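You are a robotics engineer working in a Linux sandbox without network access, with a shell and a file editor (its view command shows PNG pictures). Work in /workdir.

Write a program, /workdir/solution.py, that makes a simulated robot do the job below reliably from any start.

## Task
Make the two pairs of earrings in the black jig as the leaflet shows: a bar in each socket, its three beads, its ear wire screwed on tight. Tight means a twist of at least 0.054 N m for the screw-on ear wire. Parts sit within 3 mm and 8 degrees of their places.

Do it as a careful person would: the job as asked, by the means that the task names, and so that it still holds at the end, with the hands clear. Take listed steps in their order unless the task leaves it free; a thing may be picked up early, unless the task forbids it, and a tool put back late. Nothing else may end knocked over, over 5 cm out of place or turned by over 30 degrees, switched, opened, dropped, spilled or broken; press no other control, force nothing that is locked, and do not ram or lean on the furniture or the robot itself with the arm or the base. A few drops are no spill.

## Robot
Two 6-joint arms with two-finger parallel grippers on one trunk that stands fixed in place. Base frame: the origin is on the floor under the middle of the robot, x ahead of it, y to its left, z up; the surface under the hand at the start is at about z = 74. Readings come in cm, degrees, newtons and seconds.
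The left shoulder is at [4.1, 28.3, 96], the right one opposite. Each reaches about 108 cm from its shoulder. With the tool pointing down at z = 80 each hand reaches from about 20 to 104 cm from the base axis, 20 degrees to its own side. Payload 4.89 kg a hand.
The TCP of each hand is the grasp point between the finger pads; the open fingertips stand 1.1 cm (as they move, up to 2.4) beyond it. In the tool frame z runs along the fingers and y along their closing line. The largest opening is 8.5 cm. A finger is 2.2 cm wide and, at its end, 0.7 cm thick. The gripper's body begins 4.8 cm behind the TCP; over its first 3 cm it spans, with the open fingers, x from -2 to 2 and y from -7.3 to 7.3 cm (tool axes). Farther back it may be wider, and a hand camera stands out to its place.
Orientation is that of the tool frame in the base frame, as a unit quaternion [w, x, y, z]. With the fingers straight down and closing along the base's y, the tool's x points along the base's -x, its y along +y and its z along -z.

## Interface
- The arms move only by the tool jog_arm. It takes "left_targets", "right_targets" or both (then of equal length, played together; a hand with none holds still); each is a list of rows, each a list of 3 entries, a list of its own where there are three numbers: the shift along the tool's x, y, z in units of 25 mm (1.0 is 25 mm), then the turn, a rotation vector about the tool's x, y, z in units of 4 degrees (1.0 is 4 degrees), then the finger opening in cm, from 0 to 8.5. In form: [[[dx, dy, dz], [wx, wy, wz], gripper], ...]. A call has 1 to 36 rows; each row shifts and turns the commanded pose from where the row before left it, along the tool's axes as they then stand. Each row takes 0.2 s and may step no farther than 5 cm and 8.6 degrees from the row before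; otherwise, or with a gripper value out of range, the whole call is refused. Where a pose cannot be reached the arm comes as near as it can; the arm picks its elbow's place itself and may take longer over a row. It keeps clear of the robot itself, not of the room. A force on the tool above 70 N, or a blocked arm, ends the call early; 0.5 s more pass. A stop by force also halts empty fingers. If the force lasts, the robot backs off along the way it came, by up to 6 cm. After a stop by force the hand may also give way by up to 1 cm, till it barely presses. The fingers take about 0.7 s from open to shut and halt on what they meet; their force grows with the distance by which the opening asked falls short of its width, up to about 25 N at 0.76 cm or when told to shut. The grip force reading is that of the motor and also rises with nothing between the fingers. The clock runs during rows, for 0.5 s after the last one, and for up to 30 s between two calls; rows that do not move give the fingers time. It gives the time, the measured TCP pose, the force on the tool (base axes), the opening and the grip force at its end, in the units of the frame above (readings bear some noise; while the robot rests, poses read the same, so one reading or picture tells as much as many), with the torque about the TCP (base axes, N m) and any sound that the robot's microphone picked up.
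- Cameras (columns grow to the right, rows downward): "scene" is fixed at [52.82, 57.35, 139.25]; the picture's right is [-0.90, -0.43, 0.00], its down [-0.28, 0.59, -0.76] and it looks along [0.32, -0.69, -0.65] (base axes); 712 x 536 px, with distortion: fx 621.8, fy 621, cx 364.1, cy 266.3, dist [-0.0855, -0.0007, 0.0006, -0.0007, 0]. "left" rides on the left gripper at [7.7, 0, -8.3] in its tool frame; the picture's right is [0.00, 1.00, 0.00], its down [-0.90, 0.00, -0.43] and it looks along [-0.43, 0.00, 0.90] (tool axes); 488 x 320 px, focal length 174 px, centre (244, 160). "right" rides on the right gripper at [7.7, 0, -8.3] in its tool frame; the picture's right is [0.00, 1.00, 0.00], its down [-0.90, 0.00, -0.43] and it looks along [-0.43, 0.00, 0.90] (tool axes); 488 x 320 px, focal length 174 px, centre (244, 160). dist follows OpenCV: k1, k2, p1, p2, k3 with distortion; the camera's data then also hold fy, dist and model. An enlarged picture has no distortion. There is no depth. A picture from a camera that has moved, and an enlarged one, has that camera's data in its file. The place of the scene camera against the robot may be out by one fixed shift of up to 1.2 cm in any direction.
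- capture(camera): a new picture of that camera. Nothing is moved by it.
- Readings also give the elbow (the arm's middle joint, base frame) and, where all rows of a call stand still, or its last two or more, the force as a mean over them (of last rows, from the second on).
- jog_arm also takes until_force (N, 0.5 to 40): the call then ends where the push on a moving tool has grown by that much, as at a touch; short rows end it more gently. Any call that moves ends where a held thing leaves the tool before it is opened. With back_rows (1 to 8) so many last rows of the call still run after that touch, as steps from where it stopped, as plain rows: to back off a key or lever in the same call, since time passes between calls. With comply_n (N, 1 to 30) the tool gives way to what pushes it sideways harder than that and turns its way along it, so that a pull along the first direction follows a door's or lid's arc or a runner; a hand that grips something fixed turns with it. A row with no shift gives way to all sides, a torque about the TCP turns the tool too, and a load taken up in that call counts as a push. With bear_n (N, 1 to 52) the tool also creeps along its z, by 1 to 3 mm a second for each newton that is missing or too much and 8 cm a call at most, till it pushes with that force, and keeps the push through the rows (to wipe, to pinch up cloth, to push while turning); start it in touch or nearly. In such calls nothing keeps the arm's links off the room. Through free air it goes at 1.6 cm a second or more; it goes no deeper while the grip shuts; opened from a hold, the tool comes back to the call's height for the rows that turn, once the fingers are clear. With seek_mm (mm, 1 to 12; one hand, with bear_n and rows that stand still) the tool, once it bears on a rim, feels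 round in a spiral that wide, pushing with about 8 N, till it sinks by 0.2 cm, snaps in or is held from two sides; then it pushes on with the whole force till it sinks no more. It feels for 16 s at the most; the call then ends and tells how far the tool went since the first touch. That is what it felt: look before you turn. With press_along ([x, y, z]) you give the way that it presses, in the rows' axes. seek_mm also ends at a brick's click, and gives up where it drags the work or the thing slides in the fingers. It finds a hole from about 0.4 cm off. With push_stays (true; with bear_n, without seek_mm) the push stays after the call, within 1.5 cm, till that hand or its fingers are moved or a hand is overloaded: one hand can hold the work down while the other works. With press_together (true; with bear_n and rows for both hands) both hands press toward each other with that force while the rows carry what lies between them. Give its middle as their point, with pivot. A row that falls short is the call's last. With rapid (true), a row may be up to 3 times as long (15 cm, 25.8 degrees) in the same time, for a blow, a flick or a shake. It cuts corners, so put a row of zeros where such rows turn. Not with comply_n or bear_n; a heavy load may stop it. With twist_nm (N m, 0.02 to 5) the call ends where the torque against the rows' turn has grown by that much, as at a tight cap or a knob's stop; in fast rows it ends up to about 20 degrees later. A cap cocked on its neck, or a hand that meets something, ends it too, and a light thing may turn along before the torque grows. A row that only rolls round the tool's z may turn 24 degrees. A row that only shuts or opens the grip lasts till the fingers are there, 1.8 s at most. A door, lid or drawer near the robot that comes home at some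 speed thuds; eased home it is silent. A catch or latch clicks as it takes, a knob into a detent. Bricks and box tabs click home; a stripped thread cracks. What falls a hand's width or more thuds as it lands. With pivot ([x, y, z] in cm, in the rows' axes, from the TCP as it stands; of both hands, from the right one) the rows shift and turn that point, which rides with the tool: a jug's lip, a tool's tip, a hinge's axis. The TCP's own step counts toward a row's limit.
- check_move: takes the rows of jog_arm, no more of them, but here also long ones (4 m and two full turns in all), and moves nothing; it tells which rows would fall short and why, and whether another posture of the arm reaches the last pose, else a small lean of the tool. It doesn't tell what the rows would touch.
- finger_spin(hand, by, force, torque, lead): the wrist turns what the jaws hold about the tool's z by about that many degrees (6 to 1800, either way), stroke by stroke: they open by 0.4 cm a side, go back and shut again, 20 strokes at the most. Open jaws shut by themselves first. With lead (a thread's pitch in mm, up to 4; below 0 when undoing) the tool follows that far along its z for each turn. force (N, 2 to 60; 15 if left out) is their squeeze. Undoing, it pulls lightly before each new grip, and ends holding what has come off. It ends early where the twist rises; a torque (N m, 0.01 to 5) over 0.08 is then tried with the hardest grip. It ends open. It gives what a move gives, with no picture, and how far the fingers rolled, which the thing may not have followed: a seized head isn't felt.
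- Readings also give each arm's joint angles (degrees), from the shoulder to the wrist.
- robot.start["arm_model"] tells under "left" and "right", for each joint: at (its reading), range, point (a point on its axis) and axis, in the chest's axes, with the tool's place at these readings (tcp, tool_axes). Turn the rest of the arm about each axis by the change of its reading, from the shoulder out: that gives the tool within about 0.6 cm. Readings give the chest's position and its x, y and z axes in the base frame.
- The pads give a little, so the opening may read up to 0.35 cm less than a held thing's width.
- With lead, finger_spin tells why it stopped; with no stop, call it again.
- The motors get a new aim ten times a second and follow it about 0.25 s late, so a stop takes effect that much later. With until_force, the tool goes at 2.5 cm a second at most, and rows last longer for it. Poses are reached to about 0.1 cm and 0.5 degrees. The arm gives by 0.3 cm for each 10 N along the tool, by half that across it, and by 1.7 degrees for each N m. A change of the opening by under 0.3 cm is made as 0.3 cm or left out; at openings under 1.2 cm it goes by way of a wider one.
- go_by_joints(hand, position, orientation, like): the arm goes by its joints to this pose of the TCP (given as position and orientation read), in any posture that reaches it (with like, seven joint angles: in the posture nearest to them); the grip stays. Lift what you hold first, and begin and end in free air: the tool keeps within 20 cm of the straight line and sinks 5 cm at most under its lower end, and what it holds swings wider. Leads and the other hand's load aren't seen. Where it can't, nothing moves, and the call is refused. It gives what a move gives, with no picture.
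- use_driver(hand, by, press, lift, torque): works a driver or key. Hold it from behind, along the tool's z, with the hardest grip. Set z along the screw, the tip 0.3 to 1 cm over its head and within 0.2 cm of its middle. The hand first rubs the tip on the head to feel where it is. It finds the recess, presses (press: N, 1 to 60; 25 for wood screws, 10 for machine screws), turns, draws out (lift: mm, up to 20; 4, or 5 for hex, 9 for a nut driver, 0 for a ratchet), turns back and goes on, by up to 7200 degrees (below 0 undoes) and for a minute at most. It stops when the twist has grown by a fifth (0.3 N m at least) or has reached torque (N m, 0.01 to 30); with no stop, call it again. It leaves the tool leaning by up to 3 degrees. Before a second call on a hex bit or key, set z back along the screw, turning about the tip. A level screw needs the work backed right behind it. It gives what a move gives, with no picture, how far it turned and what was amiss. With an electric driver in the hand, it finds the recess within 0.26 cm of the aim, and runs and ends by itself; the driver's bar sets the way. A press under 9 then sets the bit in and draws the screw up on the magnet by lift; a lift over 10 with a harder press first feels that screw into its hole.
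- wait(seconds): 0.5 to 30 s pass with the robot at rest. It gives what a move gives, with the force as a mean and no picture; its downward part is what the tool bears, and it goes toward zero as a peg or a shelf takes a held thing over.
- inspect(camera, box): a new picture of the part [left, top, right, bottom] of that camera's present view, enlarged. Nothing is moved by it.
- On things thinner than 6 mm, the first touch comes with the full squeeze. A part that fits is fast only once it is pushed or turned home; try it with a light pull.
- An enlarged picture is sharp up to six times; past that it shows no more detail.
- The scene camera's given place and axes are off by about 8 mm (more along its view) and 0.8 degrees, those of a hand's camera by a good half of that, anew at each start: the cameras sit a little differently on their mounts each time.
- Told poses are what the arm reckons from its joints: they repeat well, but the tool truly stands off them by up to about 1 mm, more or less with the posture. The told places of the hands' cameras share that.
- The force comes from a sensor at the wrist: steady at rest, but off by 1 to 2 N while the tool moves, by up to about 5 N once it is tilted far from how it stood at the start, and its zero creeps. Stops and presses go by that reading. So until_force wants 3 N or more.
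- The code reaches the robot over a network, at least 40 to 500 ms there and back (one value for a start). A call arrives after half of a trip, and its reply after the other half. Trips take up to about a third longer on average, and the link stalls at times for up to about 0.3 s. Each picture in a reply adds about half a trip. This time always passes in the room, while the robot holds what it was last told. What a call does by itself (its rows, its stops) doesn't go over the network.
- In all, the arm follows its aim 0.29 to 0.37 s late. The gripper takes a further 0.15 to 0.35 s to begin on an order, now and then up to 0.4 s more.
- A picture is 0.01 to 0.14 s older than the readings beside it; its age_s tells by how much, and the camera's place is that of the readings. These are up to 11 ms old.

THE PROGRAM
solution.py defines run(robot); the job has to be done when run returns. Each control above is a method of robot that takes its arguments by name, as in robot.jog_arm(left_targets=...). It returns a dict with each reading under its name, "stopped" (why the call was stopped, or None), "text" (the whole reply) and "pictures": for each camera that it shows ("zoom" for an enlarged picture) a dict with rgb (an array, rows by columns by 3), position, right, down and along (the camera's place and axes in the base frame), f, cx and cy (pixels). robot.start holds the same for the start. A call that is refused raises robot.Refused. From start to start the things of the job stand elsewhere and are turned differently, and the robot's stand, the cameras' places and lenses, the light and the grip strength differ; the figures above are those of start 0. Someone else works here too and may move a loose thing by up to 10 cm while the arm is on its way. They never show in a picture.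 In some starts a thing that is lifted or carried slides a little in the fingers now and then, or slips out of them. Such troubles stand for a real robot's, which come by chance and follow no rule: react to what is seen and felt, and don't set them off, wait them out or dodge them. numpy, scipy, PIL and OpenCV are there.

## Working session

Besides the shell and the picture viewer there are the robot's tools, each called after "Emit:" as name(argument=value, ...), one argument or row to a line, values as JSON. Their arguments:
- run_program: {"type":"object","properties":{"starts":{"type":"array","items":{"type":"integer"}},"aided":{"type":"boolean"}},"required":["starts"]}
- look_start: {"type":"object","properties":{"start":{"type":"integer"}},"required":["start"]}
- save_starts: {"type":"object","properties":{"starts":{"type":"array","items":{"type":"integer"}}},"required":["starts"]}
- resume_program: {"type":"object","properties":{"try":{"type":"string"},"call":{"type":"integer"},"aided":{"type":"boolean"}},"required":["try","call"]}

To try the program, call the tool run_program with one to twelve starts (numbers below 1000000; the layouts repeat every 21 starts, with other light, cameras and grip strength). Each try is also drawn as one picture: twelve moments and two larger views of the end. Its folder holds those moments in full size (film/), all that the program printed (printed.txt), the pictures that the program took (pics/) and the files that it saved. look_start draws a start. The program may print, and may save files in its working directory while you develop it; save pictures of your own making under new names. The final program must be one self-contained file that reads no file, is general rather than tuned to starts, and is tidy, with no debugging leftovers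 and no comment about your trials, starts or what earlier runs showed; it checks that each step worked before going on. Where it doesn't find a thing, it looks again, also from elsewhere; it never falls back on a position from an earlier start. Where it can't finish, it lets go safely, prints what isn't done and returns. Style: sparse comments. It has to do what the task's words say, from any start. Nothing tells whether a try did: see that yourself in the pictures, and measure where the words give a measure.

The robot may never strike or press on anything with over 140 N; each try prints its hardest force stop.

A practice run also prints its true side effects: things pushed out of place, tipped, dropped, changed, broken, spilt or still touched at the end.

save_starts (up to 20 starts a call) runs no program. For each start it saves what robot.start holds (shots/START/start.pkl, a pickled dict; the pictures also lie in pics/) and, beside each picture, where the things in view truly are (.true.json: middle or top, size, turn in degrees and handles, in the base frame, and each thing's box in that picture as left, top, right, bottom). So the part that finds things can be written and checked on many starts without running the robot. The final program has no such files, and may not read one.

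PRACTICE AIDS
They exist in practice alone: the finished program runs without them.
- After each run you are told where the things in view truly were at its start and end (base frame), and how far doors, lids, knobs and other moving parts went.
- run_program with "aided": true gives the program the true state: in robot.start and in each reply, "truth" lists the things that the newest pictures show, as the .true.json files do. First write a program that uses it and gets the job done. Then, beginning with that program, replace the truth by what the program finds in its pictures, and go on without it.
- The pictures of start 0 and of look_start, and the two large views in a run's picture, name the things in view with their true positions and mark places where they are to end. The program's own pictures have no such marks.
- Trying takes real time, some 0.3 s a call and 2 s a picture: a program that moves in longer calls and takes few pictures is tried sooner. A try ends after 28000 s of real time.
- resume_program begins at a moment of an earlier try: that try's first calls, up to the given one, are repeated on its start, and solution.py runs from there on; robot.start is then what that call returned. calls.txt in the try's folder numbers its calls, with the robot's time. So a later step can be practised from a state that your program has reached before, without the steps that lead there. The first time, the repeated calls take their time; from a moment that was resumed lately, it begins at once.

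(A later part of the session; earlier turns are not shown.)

```bash
cd /workdir; wc -l src/*.py; cat src/a_base.py src/b_arm.py
```

```text
  163 src/a_base.py
  141 src/b_arm.py
   85 src/c_jig.py
  115 src/d_shapes.py
  119 src/e_fit.py
   96 src/f_bench.py
  124 src/g_find.py
  133 src/h_plan.py
  214 src/i_handle.py
  132 src/j_screw.py
   52 src/k_run.py
 1374 total
"""Makes two pairs of bead earrings in their jig. Lengths are in cm, angles in degrees."""
from dataclasses import dataclass
from itertools import product

import cv2
import numpy as np
from scipy.linalg import block_diag
from scipy.ndimage import maximum_filter, median_filter
from scipy.optimize import least_squares
from scipy.spatial import ConvexHull
from scipy.spatial.transform import Rotation

UP = np.array([0., 0., 1.])
CAMERA = np.array([7.7, 0., -8.3])
FINGERTIP = 2.38
LEAST_BEND = 10
TABLE_HEIGHT = 74.

# All work is done in the jig's frame: origin amid the sockets, level with their rings, stripes at -x, pink at +y.
TABLE, TRAY, RIM, JIG_TOP = -2.48, -1.68, -1.1, -.4
JIG_HALF = (3, 9.8)
TRAY_FRONT, TRAY_BACK, TRAY_SIDE = -17.3, 11.1, 26.8
SOCKETS = (6.6, 2.2, -2.2, -6.6)
HOLDERS = [(5.5, y) for y in (18.1, 13.5, -13.5, -18.1)]
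PEGS = [(x, side * y) for x in (.5, -4.5, -9.5) for y in (13.5, 18.1, 22.7) for side in (1, -1) if x > -9 or y < 20]
BAR_TIP = 5.12
HUES = dict(pink=338, purple=273, teal=166)
SILVER = ('rondelle', 'wire', 'bar')
TIGHT = .08  # N m, with a margin over the .054 that is asked
FREE_STROKES = 11  # half turns that an ear wire runs freely on its thread

# The leaflet's steps: what goes to each socket, and the height of its centre there.
STEPS = ((('bar',) * 4, .07), (('pink', 'pink', 'purple', 'purple'), 1.42), (('rondelle',) * 4, 2.62),
         (('pink', 'pink', 'teal', 'teal'), 3.82), (('wire',) * 4, 5.24))


class Trouble(Exception):
    """Something went wrong that another try may mend."""


def turn(vector):
    return Rotation.from_rotvec(np.asarray(vector, float), degrees=True).as_matrix()


def heading(yaw):
    a = np.radians(yaw)
    return np.stack([np.cos(a), np.sin(a), 0 * a], -1)


def bearing(vector):
    return np.degrees(np.arctan2(vector[1], vector[0]))


def wrap(angle, period=360):
    return (angle + period / 2) % period - period / 2


def norm(vector):
    return np.linalg.norm(vector, axis=-1)


def unit(vector):
    return vector / np.maximum(norm(vector), 1e-9)[..., None]


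def angle(a, b):
    return np.degrees(np.arccos(np.clip(a @ b, -1, 1)))


def apart(a, b):
    return norm((np.asarray(a) - b)[..., :2])


class Pose:
    """A hand's pose: the TCP, its yaw, and the horizontal way that the fingers lean (length: degrees)."""

    def __init__(self, p, yaw, lean=(0, 0, 0)):
        self.p, self.yaw, self.lean = np.array(p, float), float(yaw), np.array(lean, float)
        self.R = turn(np.cross(self.lean, UP)) @ turn([0, 0, yaw]) @ np.diag([-1., 1., -1.])

    @classmethod
    def holding(cls, point, in_tool, yaw, lean=(0, 0, 0)):
        pose = cls(point, yaw, lean)
        pose.p -= pose.R @ in_tool
        return pose

    def moved(self, by):
        return Pose(self.p + by, self.yaw, self.lean)

    def at_height(self, z):
        return self.moved(UP * (z - self.p[2]))

    def toward(self, other, s):
        return Pose(self.p + s * (other.p - self.p), self.yaw + s * (other.yaw - self.yaw),
                    self.lean + s * (other.lean - self.lean))


class Frame:
    def __init__(self, origin=(0, 0, 0), yaw=0):
        self.origin, self.yaw, self.R = np.array(origin, float), yaw, turn([0, 0, yaw])

    def place(self, points):
        return np.asarray(points, float) @ self.R.T + self.origin

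    def local(self, points):
        return (np.asarray(points, float) - self.origin) @ self.R


class View:
    """A picture with its camera; fix corrects the camera's mount (a turn and a shift in its own axes)."""

    def __init__(self, picture, frame=Frame(), fix=np.zeros(6)):
        self.rgb = np.asarray(picture['rgb'])
        self.f, self.centre = picture['f'], np.array([picture['cx'], picture['cy']]) - .5
        u, _, vt = np.linalg.svd(np.array([picture[k] for k in ('right', 'down', 'along')], float).T)
        self.told = frame.local(picture['position']), frame.R.T @ u @ vt
        self.image = cv2.GaussianBlur(self.rgb.astype(np.float32), (0, 0), .9)
        self.clear = np.ones(self.rgb.shape[:2], np.uint8)
        self.correct(fix)

    def correct(self, fix):
        p, R = self.told
        self.p, self.R = p + R @ fix[3:], R @ turn(fix[:3])
        return self

    def pixel(self, points):
        d = (points - self.p) @ self.R
        return d[..., :2] / np.maximum(d[..., 2:], .01) * self.f + self.centre

    def on_level(self, pixels, z):
        d = (np.asarray(pixels) - self.centre) / self.f
        d = np.concatenate([d, np.ones_like(d[..., :1])], -1) @ self.R.T
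        return self.p + d * (z - self.p[2]) / d[..., 2:]

    def shows(self, pixels, border=3):
        return ((pixels > border) & (pixels < np.array(self.rgb.shape[1::-1]) - 1 - border)).all(-1)

    def scale(self, point):
        return self.f / ((point - self.p) @ self.R[:, 2])

    def across(self, point):
        """Two directions at right angles to the line of sight."""
        ray = unit(point - self.p)
        right = unit(np.cross(self.R[:, 1], ray))
        return np.array([right, np.cross(ray, right)])

    def hide(self, points, margin):
        if not len(points):
            return
        outline = cv2.convexHull(self.pixel(points).clip(-3000, 3000).astype(np.int32))
        cv2.fillConvexPoly(self.clear, outline, 0)
        cv2.polylines(self.clear, [outline], True, 0, 2 * margin + 1)


def sample(image, pixels):
    flat = np.clip(pixels, -9, 9999).astype(np.float32).reshape(-1, 2)
    padded = np.resize(flat, (-(-len(flat) // 512), 512, 2))
    found = cv2.remap(image, padded, None, cv2.INTER_LINEAR, borderMode=cv2.BORDER_REPLICATE)
    return found.reshape(-1, *image.shape[2:])[:len(flat)].reshape(*pixels.shape[:-1], *image.shape[2:])


def blur(image, sigma):
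    return cv2.GaussianBlur(image.astype(np.float32), (0, 0), sigma)


def hand_boxes(opening):
    """The hand as boxes (low corner, high corner) in the half of the tool frame with y above 0."""
    g = opening / 2
    return np.array([[(-1.1, g, -1.4), (1.1, g + .7, FINGERTIP)], [(-1.1, g, -1.4), (1.1, g + 1.3, 1.5)],
                     [(-1.4, g, -2), (1.4, g + 2.1, -.9)], [(-2, 0, -4), (2, g + 3.2, -1.8)],
                     [(-2, 0, -5.5), (2, g / 2 + 5, -4)], [(-3.8, 0, -8), (3.8, 6.9, -5.5)],
                     [(-4.6, 0, -22), (4.6, 4.6, -8)], [(4, 0, -12), (9.5, 2.5, -7.6)]])


def corners(box):
    return np.array(list(product(*box.T)))


class Arm:
    """One arm, with its poses and pictures in the jig's frame as this arm sees it."""

    def __init__(self, robot, name, jig):
        self.robot, self.name = robot, name
        model, chest = robot.start['arm_model'][name], np.array(robot.start['chest position'])
        joints, across = np.array(model['point']) + chest, unit(np.array(model['axis'][1]))
        tcp, along = np.array(model['tcp']) + chest, np.array(model['tool_axes'][2])
        self.hand_length = (tcp - joints[5]) @ along
        wrist = tcp - self.hand_length * along
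        self.upper, self.fore, self.link = (norm(np.cross(d, across)) for d in (
            joints[3] - joints[1], joints[4] - joints[3], wrist - joints[4]))
        self.offset = (wrist - joints[0]) @ across
        self.base = jig.local(joints[0])
        self.home = Pose(jig.local(joints[0] * [1, .95, 1] + [42, 0, 8]), -jig.yaw)
        self.jig, self.fix, self.grip, self.load = jig, np.zeros(6), 3, None
        self.read(robot.start)

    def read(self, reply):
        self.reply = reply
        w, x, y, z = reply[self.name + '_orientation']
        self.p = self.jig.local(reply[self.name + '_position'])
        self.R = self.jig.R.T @ Rotation.from_quat([x, y, z, w]).as_matrix()
        self.opening, self.squeeze = reply[self.name + '_opening'], reply[self.name + '_grip_force']
        self.force = np.array(reply[self.name + '_wrist_force']) @ self.jig.R
        self.twist = reply[self.name + '_moment'][2]
        along = self.R[:, 2]
        lean = unit(along * [1, 1, 0]) * np.degrees(np.arctan2(norm(along[:2]), -along[2]))
        self.pose = self.solve(Pose(self.p, bearing(-turn(np.cross(UP, lean)) @ self.R[:, 0]), lean))[0]

    def adopt(self, found):
        self.jig = Frame(self.jig.place(found.origin), self.jig.yaw + found.yaw)
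        self.base, self.home = found.local(self.base), Pose(found.local(self.home.p), -self.jig.yaw)
        self.read(self.reply)

    def solve(self, pose):
        """The pose with its yaw wound into the last joint's range, that joint, the elbow's bend and the arm's line."""
        wrist = pose.p - self.hand_length * pose.R[:, 2]
        swing = bearing(wrist - self.base) - np.degrees(np.arcsin(self.offset / max(apart(wrist, self.base), 20)))
        swing = wrap(swing + self.jig.yaw) - self.jig.yaw
        out, across = heading(swing), heading(swing + 90)
        link = unit(np.cross(pose.R[:, 2], across))
        roll = np.degrees(np.arctan2(-link @ pose.R[:, 1], -link @ pose.R[:, 0]))
        knuckle = wrist - self.link * link
        r, h = (knuckle - self.base) @ out, knuckle[2] - self.base[2]
        bend = np.arccos(np.clip((r * r + h * h - self.upper ** 2 - self.fore ** 2) / (2 * self.upper * self.fore), -1, 1))
        lift = np.arctan2(h, r) + np.arctan2(self.fore * np.sin(bend), self.upper + self.fore * np.cos(bend))
        elbow = self.base + self.upper * (np.cos(lift) * out + np.sin(lift) * UP)
        line = np.vstack([wrist, knuckle, np.linspace(knuckle - self.offset * across, elbow, 4)])
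        return Pose(pose.p, swing + roll + wrap(pose.yaw - swing - roll), pose.lean), roll, np.degrees(bend), line

    def reaches(self, pose, least_bend=14):
        _, roll, bend, _ = self.solve(pose)
        return least_bend < bend < 148 and abs(roll) < 172

    def outward(self, point):
        return unit((point - self.base) * [1, 1, 0])

    def within_reach(self, pose):
        """A pose in free air, drawn toward the shoulder as far as it takes to reach it."""
        for step in np.arange(0, 15, .5):
            drawn = pose.moved(-step * self.outward(pose.p))
            if self.reaches(drawn, 10):
                return drawn
        return pose

    def jog(self, rows, **options):
        """Plays rows of (shift, turn, opening); tells whether they ran without a stop."""
        rows = [[[float(x) / 2.5 for x in d], [float(x) / 4 for x in w], float(g)] for d, w, g in rows]
        for first in range(0, len(rows), 36):
            self.read(self.robot.jog_arm(**{self.name + '_targets': rows[first:first + 36]}, **options))
            if self.reply['stopped']:
                return False
        return True

    def still(self, count=1):
        return [((0, 0, 0), (0, 0, 0), self.grip)] * count

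    def go(self, *poses, settle=0, brisk=False):
        rows, start, p, R = [], self.pose, self.p, self.R
        pace, turning = (6, 15) if brisk else (3.6, 7.6)
        for goal in poses:
            swing = np.hypot(goal.yaw - start.yaw, norm(goal.lean - start.lean))
            count = int(max(norm(goal.p - start.p) / pace, swing / turning)) + 1
            for k in range(count):
                pose = start.toward(goal, (k + 1) / count)
                rows.append((R.T @ (pose.p - p), Rotation.from_matrix(R.T @ pose.R).as_rotvec(True), self.grip))
                p, R = pose.p, pose.R
            rows += self.still(settle if goal is poses[-1] else 1)
            start = goal
        if not self.jog(rows, rapid=brisk):
            raise Trouble('the hand was stopped on its way')

    def shift(self, by, step=2., **options):
        count = int(norm(by) / step) + 1
        return self.jog([(self.R.T @ by / count, (0, 0, 0), self.grip)] * count, **options)

    def trim(self, point):
        """The arm moves in whole millimetres; this takes the nearest one."""
        for _ in range(2):
            error = self.jig.R @ (point - self.p)
            if abs(error[:2]).max() < .065 and abs(error[2]) < .09:
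                break
            self.shift(np.round(error, 1) @ self.jig.R)

    def feel(self, by, force=4, step=.15):
        """Moves till a touch; tells whether there was one."""
        return not self.shift(np.asarray(by, float), step, until_force=force)

        self.grip = opening
        self.jog(self.still())

    def inspect(self, point, span):
        """An enlarged picture, span wide at the point."""
        x, y, z = self.R.T @ (point - self.p) - CAMERA
        depth = max(.903 * z - .43 * x, 1)
        width = int(np.clip(174.5 * span / depth, 82, 480))
        size = np.array([width, round(width * 320 / 488)])
        middle = np.array([244, 160]) + 174.5 / depth * np.array([y, -.903 * x - .43 * z])
        corner = np.clip(np.round(middle - size / 2), 0, [488, 320] - size)
        reply = self.robot.inspect(camera=self.name, box=[int(v) for v in (*corner, *(corner + size))])
        view = View(reply['pictures']['zoom'], self.jig, self.fix)
        for box, side in product(hand_boxes(self.opening)[:3], (1, -1)):
            view.hide(corners(box) * [1, side, 1] @ self.R.T + self.p, 2)
        return view
```

```bash
cd /workdir; cat src/c_jig.py src/d_shapes.py src/e_fit.py
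```

```text
def search_jig(view):
    """Looks for a pink and a teal stripe on a dark bar; gives a score and the jig."""
    cell, z = .25, TABLE_HEIGHT + 2.1
    x, y = np.meshgrid(np.arange(35, 125, cell), np.arange(-60, 60, cell), indexing='ij')
    grid = np.stack([x, y, 0 * x + z], -1)
    pixels = view.pixel(grid)
    seen = view.shows(pixels)
    image = sample(view.image, pixels)
    r, g, b = np.moveaxis(image / (image.max(-1, keepdims=True) + 25), -1, 0)
    pink, teal = (blur(np.clip(tint, 0, .25) * seen, .8)
                  for tint in (np.minimum(r - g, 2 * (b - g) + .15), np.minimum(g - r, 2 * (b - r))))
    light = blur(np.log(image.mean(-1) + 20), 1.5)

    def at(field, yaw, *spots):
        shifts = Frame(yaw=yaw).place([(*s, 0) for s in spots]) / cell
        return np.array([cv2.warpAffine(field, np.float32([[1, 0, -dy], [0, 1, -dx]]), field.shape[::-1])
                         for dx, dy, _ in shifts])

    best = (0, None)
    for yaw in range(-180, 180, 5):
        stripes = [at(f, yaw, *[(-2.05, s * t) for t in (1.4, 3.4, 5.4, 7.4)]).mean(0)
                   - at(f, yaw, (-4.2, s * 4.4), (0, s * 4.4), (-2.05, -s * 4.4)).max(0) for f, s in ((pink, 1), (teal, -1))]
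        dark = (at(light, yaw, (5.5, 6), (5.5, -6), (-6, 6), (-6, -6)).mean(0)
                - at(light, yaw, (1.7, 0), (1.7, 4.4), (1.7, -4.4), (1.7, 8), (1.7, -8)).mean(0))
        score = np.sqrt(np.maximum(stripes[0], 0) * np.maximum(stripes[1], 0)) * np.clip(dark * 2 + .2, 0, 1)
        i = np.unravel_index(score.argmax(), score.shape)
        if score[i] > best[0]:
            best = (score[i], Frame(grid[i] + .36 * UP, yaw))
    return best


def jig_edges():
    """Points on the rims of the rings and stripes, their tangents, and the colour that falls off outward."""
    a = np.arange(0, 360, 10.)
    edges = [(1.054 * heading(a) + [0, y, 0], heading(a + 90), (1, 0, 0)) for y in SOCKETS]
    for y0, y1, colour in ((.8, 8, (1, 0, 0)), (-8, -.8, (0, 1, 0))):
        corners = np.array([[-2.49, y0, -.36], [-1.6, y0, -.36], [-1.6, y1, -.36], [-2.49, y1, -.36]])
        for a, b, count in zip(corners, np.roll(corners, -1, 0), (4, 16, 4, 16)):
            edges.append((np.linspace(a, b, count + 2)[1:-1], np.tile(unit(b - a), (count, 1)), colour))
    return (np.vstack([e[0] for e in edges]), np.vstack([e[1] for e in edges]),
            np.vstack([np.tile(e[2], (len(e[0]), 1)) for e in edges]).astype(np.float32))


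def snap(profiles, offsets, reach):
    """The place and height of each profile's best peak near its middle."""
    k = np.clip(np.argmax(profiles * np.exp(-.5 * (offsets / reach) ** 2), 1), 1, len(offsets) - 2)
    a, b, c = (profiles[np.arange(len(k)), k + d] for d in (-1, 0, 1))
    return offsets[k] + np.clip(.5 * (a - c) / np.minimum(a - 2 * b + c, -1e-6), -1, 1) * (offsets[1] - offsets[0]), b


def fit_jig(views, fix, free_mount):
    """Fits the jig, and the camera's mount too if free; gives both and the share of edges that agree."""
    points, tangents, colours = jig_edges()
    x = np.r_[np.zeros(4), fix]
    slack = np.r_[.1, .1, 1 if free_mount else 30, .01, np.full(6, 1 if free_mount else 1e3)]
    prior = x.copy()
    for stage, reach in enumerate((4, 4, 3, 2, 2)):
        now, found = Frame(x[:3], x[3]), []
        for view in views:
            u = view.correct(x[4:]).pixel(now.place(points))
            n = unit(view.pixel(now.place(points + .01 * tangents)) - u)[:, ::-1] * [-1, 1]
            m = np.flatnonzero(view.shows(u, 6))
            u, n = u[m], n[m]

            def fall(at):
                return ((sample(view.image, at - .5 * n) - sample(view.image, at + .5 * n)) * colours[m]).sum(-1)

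            if stage == 0:
                shifts = np.mgrid[-36:37:1.5, -36:37:1.5].reshape(2, -1).T
                u = u + shifts[np.sqrt(np.maximum(fall(u + shifts[:, None]), 0)).sum(1).argmax()]
            offsets = np.arange(-reach - .5, reach + .6, .5)
            d, height = snap(fall(u + offsets[:, None, None] * n).T, offsets, reach)
            good = height > 2.5
            found.append((m[good], (u + d[:, None] * n)[good], n[good], len(m)))

        def misfit(x):
            placed = Frame(x[:3], x[3]).place(points)
            return np.concatenate([((view.correct(x[4:]).pixel(placed[m]) - u) * n).sum(1)
                                   for view, (m, u, n, _) in zip(views, found)] + [(x - prior) * slack])

        x = least_squares(misfit, x, loss='soft_l1', f_scale=.5).x
    agree = (abs(misfit(x)[:-10]) < 1).sum() / max(sum(f[3] for f in found), 50)
    return Frame(x[:3], x[3]), x[4:], agree


def ring(radius, z, sides=24, phase=0):
    return radius * heading(phase + np.arange(sides) * 360 / sides) + z * UP


def loop(radius, z, sides=16, facing=UP):
    points = ring(radius, z, sides)
    return np.vstack([points, points[:1]]), facing, 0


def chain(a, b, radius, spacing):
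    """Balls (x, y, z, radius) along a line."""
    points = np.linspace(a, b, int(norm(np.subtract(a, b)) / spacing) + 2)
    return np.c_[points, np.full(len(points), radius)]


def attitudes(tilts, yaws, spins):
    return [turn([0, 0, yaw]) @ turn([0, tilt, 0]) @ turn([0, 0, spin]) for tilt, yaw, spin in product(tilts, yaws, spins)]


class Shape:
    """A part's edges: the outlines and creases of convex bodies, and lines (points, side they show from, offset)."""

    def __init__(self, bodies, lines=(), crease=16):
        edges = [(a, b, np.array([side, side]), True, offset) for line, side, offset in lines for a, b in zip(line, line[1:])]
        for body in map(np.vstack, bodies):
            hull = ConvexHull(body)
            for i, beside in enumerate(hull.neighbors):
                for j in beside[beside > i]:
                    normals = hull.equations[[i, j], :3]
                    if angle(*normals) > 1:
                        edges.append((*body[np.intersect1d(*hull.simplices[[i, j]])], normals, angle(*normals) > crease, 0))
        rows = []
        for a, b, *rest in edges:
            count = max(round(norm(b - a) / .13), 1)
            rows += [(a + (k + .5) / count * (b - a), (b - a) / count, *rest) for k in range(count)]
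        self.points, self.steps, self.normals, self.sharp, self.offsets = map(np.array, zip(*rows))

    def height(self, R):
        """How far its centre is above the floor that it rests on."""
        return -(self.points @ R[2]).min()

    def seen(self, view, centre, R):
        """The edges in view: their points, pixels, normals in the picture and lengths."""
        facing = self.normals @ (R.T @ (view.p - centre)) >= (self.normals * self.points[:, None]).sum(-1)
        shown = facing.any(1) & (self.sharp | ~facing.all(1))
        points = self.points[shown] @ R.T + centre
        pixels = view.pixel(points)
        steps = view.pixel(points + self.steps[shown] @ R.T) - pixels
        normals, scale = unit(steps)[:, ::-1] * [-1, 1], view.scale(centre)
        return points, pixels + scale * self.offsets[shown, None] * normals, normals, norm(steps) / scale


@dataclass(eq=False)
class Kind:
    shape: Shape
    balls: np.ndarray
    lying: list
    width: float
    spins: range
    grips: range
    either_way: bool
    sure: float

    @property
    def standing(self):
        return attitudes([0], [0], self.spins)


HOOK = np.array([(x, 0, z) for x, z in [(0, 1.27), *((.475 - .475 * c, 2.04 + .475 * s) for c, s, _ in heading(
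    np.arange(0, 181, 18))), (.89, 1.37), (.95, 1.11), (1.12, .88)]])
BEAD = Kind(
    Shape([[ring(r, s * z, 8, phase) for r, z, phase in ((.8, .235, 0), (.61, .52, 22.5), (.37, .79, 0)) for s in (1, -1)]],
          [loop(.19, s * .79, 8, s * UP) for s in (1, -1)], crease=5),
    np.array([(0, 0, 0, .82)]), attitudes([25, 45, 57, 70, 90], range(0, 360, 8), [0, 22.5]),
    width=1.5, spins=range(0, 45, 6), grips=range(22, 360, 45), either_way=True, sure=.55)
RONDELLE = Kind(
    Shape([[ring(.61, .33), ring(.61, -.33)]], [loop(r, s * z, 16, s * UP) for r, z in ((.255, .39), (.165, .31)) for s in (1, -1)]),
    np.array([(0, 0, 0, .66)]), attitudes([25, 45, 90], range(0, 360, 15), [0]),
    width=1.2, spins=range(1), grips=range(0, 360, 15), either_way=True, sure=.8)
WIRE = Kind(
    Shape([[ring(.6, -.45), ring(.6, .44), ring(.13, .745)]], [(HOOK, np.zeros(3), side * .03) for side in (1, -1)]),
    np.vstack([(0, 0, 0, .72), np.c_[HOOK, np.full(len(HOOK), .08)], (0, 0, 1.65, .08), (.92, 0, 1.7, .08)]),
    attitudes([66, 78, 90, 100], range(0, 360, 6), [90, -90]),
    width=1.2, spins=range(0, 360, 10), grips=range(0, 360, 180), either_way=False, sure=.63)
BAR = Kind(
    Shape([[ring(.7, -.55, 6), ring(.7, .35, 6), ring(.45, .55, 6)], [ring(.105, .55), ring(.105, 5.05)]]),
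    np.vstack([(0, 0, 0, .85), chain((0, 0, 1), (0, 0, 5), .12, .3)]),
    attitudes([90, 97], range(0, 360, 4), [0, 30]),
    width=.2, spins=range(0, 60, 10), grips=range(0, 360, 15), either_way=False, sure=.64)
SOCKET = Shape([], [loop(1.055, 0, 36), loop(.75, 0, 6)])
KINDS = dict(bar=BAR, pink=BEAD, purple=BEAD, teal=BEAD, rondelle=RONDELLE, wire=WIRE)


@dataclass(eq=False)
class Part:
    """A part, in the jig's frame or, while it is held, in the tool's. Till it is seen from close, its turn is a guess."""
    name: str
    centre: np.ndarray
    R: np.ndarray
    seen: bool = False

    @property
    def kind(self):
        return KINDS[self.name]

    def balls(self):
        return np.c_[self.kind.balls[:, :3] @ self.R.T + self.centre, self.kind.balls[:, 3]]

    def into(self, pose):
        return Part(self.name, pose.R.T @ (self.centre - pose.p), pose.R.T @ self.R)

    def out_of(self, pose):
        return Part(self.name, pose.R @ self.centre + pose.p, pose.R @ self.R)


def edge_field(view, point, width):
    """Each pixel's edge direction as a doubled angle, evened out in strength and spread over width."""
    image = np.log(view.image + 25)
    gx, gy = (cv2.Sobel(image, -1, *axis, scale=1 / 8) for axis in ((1, 0), (0, 1)))
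    xx, yy, xy = ((a * b).sum(-1) * view.clear for a, b in ((gx, gx), (gy, gy), (gx, gy)))
    field = np.dstack([xx - yy, 2 * xy]) / (.6 * blur(xx + yy, 2.5) + .4 * (xx + yy) + 1.5e-4)[..., None]
    field[[0, -1]] = field[:, [0, -1]] = 0
    return blur(field, max(width * view.scale(point), .6))


def edge_strength(field, pixels, normals):
    along = sample(field, pixels)
    return along[..., 0] * (normals[:, 0] ** 2 - normals[:, 1] ** 2) + along[..., 1] * 2 * normals[:, 0] * normals[:, 1]


def scan(shape, view, field, centre, R, shifts):
    """The mean edge strength at the best of the shifted places, and that place."""
    _, pixels, normals, lengths = shape.seen(view, centre, R)
    places = centre + shifts @ view.across(centre)
    scores = edge_strength(field, pixels + (view.pixel(places) - view.pixel(centre))[:, None], normals) @ lengths
    return scores.max() / lengths.sum(), places[scores.argmax()]


def settle(shape, views, fields, centres, R, floor, stiffness):
    """Draws the shape onto the edges, with one turn for all views and a place for each."""
    centres, size = np.array(centres), 3 + 2 * len(views)
    for reach in (.1, .08, .06, .045, .035, .03):
        rows, pulls = [block_diag(stiffness, .3 * np.eye(size - 3))], [np.zeros(size)]
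        for k, (view, field) in enumerate(zip(views, fields)):
            if floor is not None:
                centres[k] = view.on_level(view.pixel(centres[k]), floor + shape.height(R))
            points, pixels, normals, lengths = shape.seen(view, centres[k], R)
            offsets = np.linspace(-2, 2, 17) * reach
            probes = pixels + view.scale(centres[k]) * offsets[:, None, None] * normals
            off, strength = snap(edge_strength(field, probes, normals).T, offsets, reach)
            weight = np.sqrt(lengths / (1 + (2 * off / reach) ** 2)) * strength.clip(0, 1)
            push = np.c_[normals, -(normals * (pixels - view.centre)).sum(1) / view.f] @ view.R.T
            row = np.zeros((len(points), size))
            row[:, :3], row[:, 3 + 2 * k:5 + 2 * k] = np.cross(points - centres[k], push), push @ view.across(centres[k]).T
            rows.append(row * weight[:, None])
            pulls.append(off * weight)
        step = np.linalg.lstsq(np.vstack(rows), np.concatenate(pulls), rcond=None)[0]
        R = turn(np.degrees(step[:3])) @ R
        centres += [shift @ view.across(centre) for view, centre, shift in zip(views, centres, step[3:].reshape(-1, 2))]
    shares = []
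    for view, field, centre in zip(views, fields, centres):
        _, pixels, normals, lengths = shape.seen(view, centre, R)
        in_sight = max((sample(view.clear, pixels) * view.shows(pixels, 0)) @ lengths, .6 * lengths.sum())
        shares.append(np.clip(edge_strength(field, pixels, normals) / .4, -1, 1) @ lengths / in_sight)
    return np.mean(shares), centres, R


def disc(radius):
    steps = np.linspace(-radius, radius, 2 * int(radius / .09) + 3)
    return np.array([point for point in product(steps, steps) if norm(point) < 1.05 * radius])


def fit_shape(shape, views, near, radius, turns, slack, floor, stiffness):
    """Finds the shape within radius of near; gives a score, its centre and its turn.

    What the views leave open is taken from near and the floor, which may be out by slack along x, y and z."""
    coarse, fine = ([edge_field(view, near, width) for view in views] for width in (.05, .015))
    wide, narrow = disc(radius), disc(.17)

    def resting(R):
        return near if floor is None else np.r_[near[:2], floor + shape.height(R)]

    found = sorted(((*scan(shape, views[0], coarse[0], resting(R), R, wide), R) for R in turns), key=lambda f: -f[0])
    better = []
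    for _, centre, R in found[:60]:
        if floor is not None:
            centre = views[0].on_level(views[0].pixel(centre), resting(R)[2])
        scores, centres = zip(*(scan(shape, view, field, centre, R, narrow) for view, field in zip(views, coarse)))
        better.append((np.mean(scores), centres, R))
    score, centres, R = max((settle(shape, views, fine, centres, R, floor, stiffness)
                             for _, centres, R in sorted(better, key=lambda f: -f[0])[:8]), key=lambda f: f[0])
    rows = [view.across(centre) / .02 for view, centre in zip(views, centres)] + [np.diag(1 / np.asarray(slack))]
    pulls = [row @ centre for row, centre in zip(rows, [*centres, resting(R)])]
    return score, np.linalg.lstsq(np.vstack(rows), np.concatenate(pulls), rcond=None)[0], R


def fit_part(kind, views, near, radius, slack, floor, expected, others, margin):
    """Fits a part with the expected tilt, unless one of the other turns suits the pictures better by the margin."""
    axis = expected[0][:, 2]
    found = fit_shape(kind.shape, views, near, radius, expected, slack, floor, 8 * np.eye(3) - 7.85 * np.outer(axis, axis))
    if others:
        other = fit_shape(kind.shape, views, near, radius, others, slack, floor, .15 * np.eye(3))
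        if other[0] > found[0] + margin:
            return other
    return found


def floor_at(point):
    x, y = np.asarray(point)[..., 0], np.asarray(point)[..., 1]
    on_tray = (x > TRAY_FRONT) & (x < TRAY_BACK) & (abs(y) < TRAY_SIDE)
    return np.select([(abs(x) < JIG_HALF[0]) & (abs(y) < JIG_HALF[1]), on_tray], [JIG_TOP, TRAY], TABLE)


def spots(view, middle, half):
    """Where something small stands out from the floor near middle, the plainest first."""
    x, y = np.meshgrid(*(m + np.arange(-h - 2, h + 2, .1) for m, h in zip(middle, half)), indexing='ij')
    grid = np.stack([x, y, 0 * x], -1)
    grid[..., 2] = floor_at(grid) + .6
    pixels = view.pixel(grid)
    image = sample(view.image, pixels)
    grounds = [median_filter(image, size, mode='mirror') for size in ((41, 1, 1), (1, 41, 1))]
    odd = np.min([abs(image - ground).sum(-1) / (ground.sum(-1) + 60) for ground in grounds], 0)
    size = blur(np.clip(odd / .15, 0, 1) ** 2 * sample(view.clear, pixels) * view.shows(pixels), 3.5)
    peaks = (size == maximum_filter(size, 9)) & (size > .27) & (abs(grid[..., :2] - middle[:2]) < half).all(-1)
    return grid[peaks][np.argsort(-size[peaks])]


def colour_at(view, point):
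    """The colour of the bead at the point; None if there is no bead."""
    mean = sample(view.image, view.pixel(point + disc(.45) @ view.across(point))).mean(0)
    hue, saturation, _ = cv2.cvtColor(mean[None, None], cv2.COLOR_RGB2HSV)[0, 0]
    return next((name for name in HUES if abs(wrap(hue - HUES[name])) < 30 and saturation > .24), None)
```

```bash
cd /workdir; cat src/f_bench.py src/g_find.py src/h_plan.py
```

```text
def rims(inset, z):
    """Points along the tray's four sides."""
    front, back, side = TRAY_FRONT + inset, TRAY_BACK - inset, TRAY_SIDE - inset
    ends = [(front, -side, z), (front, side, z), (back, side, z), (back, -side, z)]
    return [np.linspace(a, b, 150) for a, b in zip(ends, np.roll(ends, 1, 0))]


def furniture():
    """The tray's rim and pegs, the jig and the room that the leaflet may take, as balls."""
    balls = [np.c_[rim, np.full(len(rim), .27)] for rim in rims(.25, RIM - .25)]
    balls += [chain((*peg, TRAY + .2), (*peg, TRAY + .5), .12, 1) for peg in PEGS]
    balls += [chain((x, -9.4, JIG_TOP - .4), (x, 9.4, JIG_TOP - .4), .4, .7) for x in np.linspace(-2.6, 2.6, 6)]
    balls += [np.c_[ring(.85, -.2, 12) + (0, y, 0), np.full(12, .22)] for y in SOCKETS]
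    balls += [chain((14 + h / 2, -29, TABLE + h), (14 + h / 2, 29, TABLE + h), 1.5, 2) for h in range(0, 27, 2)]
    return np.vstack(balls)


def gap(pose, opening, balls, load=None):
    """How near the hand, or the part in it, comes to any of the balls."""
    local = (balls[:, :3] - pose.p) @ pose.R
    near = norm(local - [0, 0, -8]) < 18 + balls[:, 3]
    local, boxes = local[near], hand_boxes(opening)[:, :, None]
    folded = np.c_[local[:, 0], abs(local[:, 1]), local[:, 2]]
    gaps = norm(np.maximum(np.maximum(boxes[:, 0] - folded, folded - boxes[:, 1]), 0))
    if load:
        held = load.balls()[:, None]
        gaps = np.vstack([gaps, norm(local - held[..., :3]) - held[..., 3]])
    return np.min(gaps - balls[near, 3], initial=9)


class Bench:
    """The arms, the parts, and the ways that the hands can take among them."""

    def __init__(self, arms):
        self.arms, self.fixed = arms, furniture()
        self.loose = [Part('bar', np.array([*place, TRAY + .55]), np.eye(3)) for place in HOLDERS]
        self.stacks, self.tight, self.in_doubt = [[] for _ in SOCKETS], set(), False

    def parts(self):
        return self.loose + sum(self.stacks, [])

    def other(self, arm):
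        return self.arms[arm is self.arms[0]]

    def nearest_arm(self, point):
        return min(self.arms, key=lambda arm: apart(point, arm.base))

    def balls(self, without=()):
        return np.vstack([self.fixed] + [part.balls() for part in self.parts() if part not in without])

    def allows(self, arm, pose):
        """Whether the arm reaches the pose, with its links and its camera clear."""
        _, roll, bend, line = arm.solve(pose)
        camera = pose.p + pose.R @ CAMERA
        return (LEAST_BEND < bend < 148 and abs(roll) < 170 and camera[2] > floor_at(camera) + 2
                and line[:, 2].min() > TABLE + 10 and norm(line[:, None] - self.fixed[::3, :3]).min() > 8)

    def travel(self, arm, goal):
        """Goes up, across and down, as low as is clear."""
        other = self.other(arm)
        balls = np.vstack([self.balls(), chain(other.p - 6 * other.R[:, 2], other.p - 22 * other.R[:, 2], 5, 3)])
        start, goal, opening = arm.pose, arm.solve(goal)[0], max(arm.grip, arm.opening)

        def clear(a, b, margin):
            count = int(max(norm(b.p - a.p), abs(b.yaw - a.yaw) / 8)) + 2
            way = (a.toward(b, s) for s in np.linspace(0, 1, count))
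            return all(gap(pose, opening, balls, arm.load) > margin and arm.reaches(pose, 2) for pose in way)

        leaving, arriving = (min(gap(pose, opening, balls, arm.load) - .1, 1) for pose in (start, goal))
        for rise in (0, 1.5, 3, 5, 7, 9, 12, 15, 18, 22, 26):
            level = min(start.p[2], goal.p[2]) + rise
            a, b = (arm.within_reach(pose.at_height(level)) if level > pose.p[2] else pose for pose in (start, goal))
            if clear(a, b, 1.2) and (a is start or clear(start, a, leaving)) and (b is goal or clear(b, goal, arriving)):
                stops = [pose for pose in (a, b) if pose not in (start, goal)]
                return arm.go(*stops, goal, settle=1, brisk=not arm.load)
        raise Trouble('the hand has no clear way')

    def park(self, arm):
        if norm(arm.p - arm.home.p) > 1:
            self.travel(arm, arm.home)

    def look(self, arm, point, span, distance, yaw, tilt=0, aside=12):
        """A picture of the point from a free pose, in which it lies so many degrees aside of the fingers' way."""
        balls = self.balls()
        for back, extra in product(range(0, 13, 3), range(0, 50, 4)):
            in_tool = CAMERA + (distance + back) * turn([0, -aside, 0]) @ UP
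            pose = Pose.holding(point, in_tool, yaw, tilt * heading(yaw) + extra * arm.outward(point))
            if arm.reaches(pose):
                if self.allows(arm, pose) and gap(pose, arm.grip, balls) > 1.5:
                    self.park(self.other(arm))
                    self.travel(arm, pose)
                    return arm.inspect(point, span)
                distance += .7
        return None


def find_jig(robot):
    """The jig in the base frame, to a centimetre or two."""
    for camera in ('scene', 'left', 'right', 'scene'):
        score, jig = search_jig(View(robot.capture(camera=camera)['pictures'][camera]))
        if score > .14:
            return jig
    raise Trouble('the jig was not found')


def locate_jig(bench, arm):
    for swing in (0, 40, -40):
        view = bench.look(arm, np.zeros(3), 34, 27, bearing(-arm.base) + swing, 8)
        if view:
            found, _, agree = fit_jig([view], arm.fix, False)
            if agree > .6:
                return arm.adopt(found)
    raise Trouble('the jig was not recognised from close')


def relocate(bench):
    """Finds the jig anew, in case it was pushed."""
    for arm in bench.arms:
        bench.park(arm)
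    jig = find_jig(arm.robot)
    for arm in bench.arms:
        found = Frame(arm.jig.local(jig.origin) * [1, 1, 0], wrap(jig.yaw - arm.jig.yaw))
        if norm(found.origin) > 3.5 or abs(found.yaw) > 9:
            arm.adopt(found)
    for arm in bench.arms:
        locate_jig(bench, arm)


def calibrate(bench, arm):
    """Learns how the hand's camera sits on its mount, from views of the jig all round."""
    locate_jig(bench, arm)
    views = []
    for _ in range(2):
        for distance, swing, tilt in ((19, 45, 0), (23, 95, 5), (20, 20, 35), (17, 0, 15), (20, -45, 15), (23, -95, 5), (24, 0, 0)):
            views.append(bench.look(arm, np.zeros(3), 21, distance, bearing(-arm.base) + swing, tilt))
        found, fix, agree = fit_jig([view for view in views if view], arm.fix, True)
        if agree > .7 and sum(map(bool, views)) >= 4:
            arm.fix = fix
            arm.adopt(found)
            note('cal', arm.name, arm.jig.origin, round(arm.jig.yaw, 2), fix, round(agree, 2), origin=arm.jig.origin, yaw=arm.jig.yaw, fix=fix)  #DBG
            return
    raise Trouble('the hand camera could not be calibrated')


def upright(R):
    return turn([0, 0, bearing(R[:, 0])])


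def examine(bench, near, guess=None):
    """Looks from above and aslant; gives the part that lies there, or None."""
    arm = bench.nearest_arm(near)
    ahead = bearing(arm.outward(near))
    floors = set(floor_at(near + ring(.8, 0, 4)))
    for yaw in (ahead + np.clip(arm.pose.yaw - ahead, -50, 50), ahead + 90):
        views = [bench.look(arm, near, 6 if guess in HUES else 11, 17, yaw, 0, aside) for aside in (3, 28)]
        views, doubt = [view for view in views if view], 0
        if not views:
            continue
        colour = colour_at(views[0], near)
        for name in [colour] if colour else sorted(SILVER, key=lambda name: name != guess):
            kind = KINDS[name]
            if kind is BAR:
                if name not in (guess, *missing(bench)):
                    continue
                for view, rim in product(views, map(np.vstack, zip(rims(0, TABLE), rims(.25, RIM), rims(.6, TRAY)))):
                    view.hide(rim[apart(rim, near) < 8], 5)
            score, centre, R = max((fit_part(kind, views, near, .8 if colour else 1.4, (9, 9, .06), floor, kind.standing, kind.lying, .09)
                                    for floor in floors), key=lambda found: found[0])
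            note('  ex', name, round(score, 2), centre, round(angle(R[:, 2], UP)), quiet=True)  #DBG
            if score > kind.sure:
                return Part(name, centre, R @ turn([180 * (kind.either_way and R[2, 2] < 0), 0, 0]), True)
            doubt = max(doubt, score / kind.sure)
        if doubt < .75:
            break
    return None


def missing(bench):
    wanted = [name for names, _ in STEPS for name in names]
    for part in bench.parts():
        if part.name in wanted:
            wanted.remove(part.name)
    return wanted


def survey(bench, near=None, thorough=False):
    """Looks over the tray and the table round it, from near outward, till no part is missing."""
    inner = [(x, y) for k, y in enumerate((-28, -9.3, 9.3, 28)) for x in (6, -6, -19)[::(-1) ** k]]
    outer = [(x, y) for y in (-46, 46) for x in (6, -6, -19)] + [(-32, y) for y in (28, 9.3, -9.3, -28)]
    if near is not None:
        inner.sort(key=lambda cell: apart(near[:2], cell))
    rounds = [(inner, 0)] + [(outer, 0), (inner, 150), (inner, -70)] * thorough
    for cell, yaw in ((np.array([*cell, TRAY]), yaw) for cells, yaw in rounds for cell in cells):
        if not missing(bench):
            return
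        arm = bench.nearest_arm(cell)
        view = bench.look(arm, cell, 40 if yaw else 32, 25, yaw, 0, 10)
        if view is None:
            continue
        for part in bench.parts():
            if part not in bench.loose or part.kind is BAR:
                view.hide(part.kind.shape.points @ part.R.T + part.centre, 8)
        for y in SOCKETS:
            view.hide(np.vstack([ring(1.1, 0), ring(1.1, JIG_TOP)]) + (0, y, 0), 2)
        for place in spots(view, cell, (7.5, 10.3)):
            known = np.vstack([(0, 0, 99, 0)] + [part.balls() for part in bench.loose])
            beyond = place[0] > TRAY_BACK + 1.5 and abs(place[1]) < 27
            fixed = (abs(place[:2]) < (3.5, 10.2)).all() and not thorough or min(apart(HOLDERS, place[:2])) < 1.5
            if beyond or fixed or (norm(known[:, :3] - place) - known[:, 3]).min() < .6:
                continue
            colour = colour_at(view, place)
            if colour:
                part = Part(colour, place + .2 * UP, np.eye(3))
            else:
                part = examine(bench, place) if thorough or set(SILVER) & set(missing(bench)) else None
            note('spot', place[:2], colour, part and part.name, quiet=True)  #DBG
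            if part and all(apart(part.centre, other.centre) > .7 for other in bench.loose):
                bench.loose.append(part)


def leaning(point, in_tool, yaw, tilt):
    return Pose.holding(point, in_tool, yaw, tilt * heading(yaw))


def top_up(held):
    """A held bead with the end that faces the hand counted as its top."""
    return Part(held.name, held.centre, held.R @ turn([180 * (held.kind.either_way and held.R[2, 2] > 0), 0, 0]))


def erecting(held, point, yaw):
    """The pose in which the held part stands upright at the point."""
    axis = Pose(point, yaw).R @ held.R[:, 2]
    return Pose.holding(point, held.centre, yaw, unit(axis * [1, 1, 0]) * angle(axis, UP))


def place_of(step, socket):
    return np.array([0, SOCKETS[socket], STEPS[step][1]])


def slide(step):
    """How far a part goes down from where it meets the socket, or the bar's tip."""
    return (.55 if step == 0 else BAR_TIP + KINDS[STEPS[step][0][0]].shape.height(np.eye(3))) - STEPS[step][1]


def crowding(room):
    return 5 * max(.55 - room, 0)


def placing(bench, arm, held, socket, near_yaw=None):
    """The best pose in which the held part sits in its place, as (cost, pose); None if there is none."""
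    step, held = len(bench.stacks[socket]), top_up(held)
    seat, balls = place_of(step, socket), bench.balls(bench.stacks[socket])
    level = erecting(held, seat, 0)
    if norm(level.lean) > 58:
        return None
    # The bar's hexagon has to match the socket's, and the first bead's flats face along the row for the hand that will hold it.
    phase, period = ((0, 60), (22.5, 45), (0, 15))[min(step, 2)]
    first = phase - bearing(held.out_of(level).R[:, 0])
    best = None
    for yaw in first + np.arange(0, 360, period):
        pose = erecting(held, seat, yaw)
        if bench.allows(arm, pose) and arm.reaches(pose.moved((slide(step) + .9) * UP), LEAST_BEND - 3):
            pose, roll, bend, _ = arm.solve(pose)
            room = gap(pose, held.kind.width + 1.4, balls)
            cost = crowding(room) + abs(roll) / 400 + max(20 - bend, 0) / 15 + (norm(level.lean) / 45) ** 2 + max(-level.lean[0], 0) / 90
            cost += 0 if near_yaw is None else abs(pose.yaw - near_yaw) / 20
            if room > .2 and (best is None or cost < best[0]):
                best = cost, pose
    return best


@dataclass
class Grasp:
    cost: float
    arm: Arm
    pose: Pose
    opening: float
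    seat: Pose = None


def grasps(bench, part):
    """The ways to take a part with the fingers square to its axis, as (least cost, Grasp), the handiest first."""
    axis, width = part.R[:, 2], part.kind.width
    erect = axis[2] > .96
    yaws = bearing(part.R[:, 0]) + np.array(part.kind.grips) if erect else bearing(axis) + np.array([0, 180])
    point = part.centre + (3 if erect else 1.7) * axis * (part.kind is BAR)
    floor = floor_at(part.centre)
    floor += np.clip(part.centre[2] - part.kind.shape.height(part.R) - floor, -.15, .15)
    ways = []
    for tilt, edge, depth in product((0, 6, 12, 20, 28, 36, 45, 52), (0, .5, .8), (.6, .45, .32, .2, .08)):
        lean = np.radians(tilt)
        low = point[2] - floor - depth * np.cos(lean) - (1.1 - edge) * np.sin(lean)
        if low > .13 and (erect or depth > .15):
            cost = (tilt / 45) ** 2 + tilt / 90 + .9 * edge + .3 / (depth + .1) * (.6 - depth)
            ways += [(cost + .3 * (side > 0 < tilt), side * tilt, (side * edge, 0, FINGERTIP - depth))
                     for side in ((1, -1) if tilt or edge else (1,))]
    balls, own = bench.balls([part]), part.balls()[1:] if part.kind is WIRE else np.zeros((0, 4))
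    balls = balls[apart(balls[:, :3], part.centre) < 26]
    for least, tilt, in_tool in sorted(ways):
        for arm, yaw in product(bench.arms, yaws):
            pose = leaning(point, in_tool, yaw, tilt)
            if not arm.reaches(pose.moved(hover_height(part) * UP), LEAST_BEND - 3) or gap(pose, width, own) < .05:
                continue
            room, opening = max((min(gap(pose, width + slack, balls), slack / 1.8), width + slack) for slack in (1.3, .9, .5))
            room = min(room, gap(pose, width, balls) + .03)
            if room > .06 and bench.allows(arm, pose):
                pose, roll, bend, _ = arm.solve(pose)
                cost = least + crowding(room) + abs(roll) / 400 + max(20 - bend, 0) / 15 + apart(point, arm.base) / 40 - 1.2
                yield least, Grasp(cost, arm, pose, max(opening, 1.3))


def hover_height(part):
    return 3.6 if part.kind in (BAR, WIRE) and part.R[2, 2] > .9 else 2.6


def plan(bench, part, socket, tried):
    """The best grasp from which the part can go straight to its place, or else any that can lay it elsewhere."""
    direct, any_way, known = None, None, {}
    for least, grasp in grasps(bench, part):
        if direct and least + .3 > direct.cost:
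            break
        grasp.cost += 2 * sum(apart(grasp.pose.p, old.p) < 1.5 and abs(wrap(grasp.pose.yaw - old.yaw, 180)) < 20 for old in tried)
        if any_way is None or grasp.cost < any_way.cost:
            any_way = grasp
        if direct and grasp.cost > direct.cost:
            continue
        held = part.into(grasp.pose)
        key = grasp.arm, *np.round(top_up(held).R[:, 2], 1), part.kind is BAR and round(bearing(held.R[:, 0]) % 60 / 4)
        if key not in known:
            known[key] = placing(bench, grasp.arm, held, socket)
        if known[key] and (direct is None or grasp.cost + known[key][0] < direct.cost):
            direct = Grasp(grasp.cost + known[key][0], grasp.arm, grasp.pose, grasp.opening, known[key][1])
    return direct or any_way


def laying(bench, arm, held, tilt):
    """A pose that lays the held part on a free patch of the tray, its top toward the robot."""
    balls = bench.balls()
    toward_robot = bearing(bench.arms[0].base + bench.arms[1].base)
    options = []
    for x, y, yaw in product((-7, -9.5, -12), np.arange(-9, 10, 3), range(0, 360, 20)):
        part = held.out_of(leaning((x, y, 0), held.centre, yaw, tilt))
        part.centre[2] = TRAY + part.kind.shape.height(part.R)
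        pose = leaning(part.centre, held.centre, yaw, tilt)
        if bench.allows(arm, pose):
            room = min(gap(pose, 3, balls) + 1.5, (apart(balls[:, :3], part.centre) - balls[:, 3]).min(), 4.5)
            astray = abs(wrap(bearing(part.R[:, 2]) - toward_robot)) / 60 * (part.R[2, 2] < .9)
            options.append((room - astray - abs(arm.solve(pose)[1]) / 200 - abs(y) / 30, pose))
    if not options:
        raise Trouble('there is nowhere to lay the part')
    return max(options, key=lambda option: option[0])[1]
```

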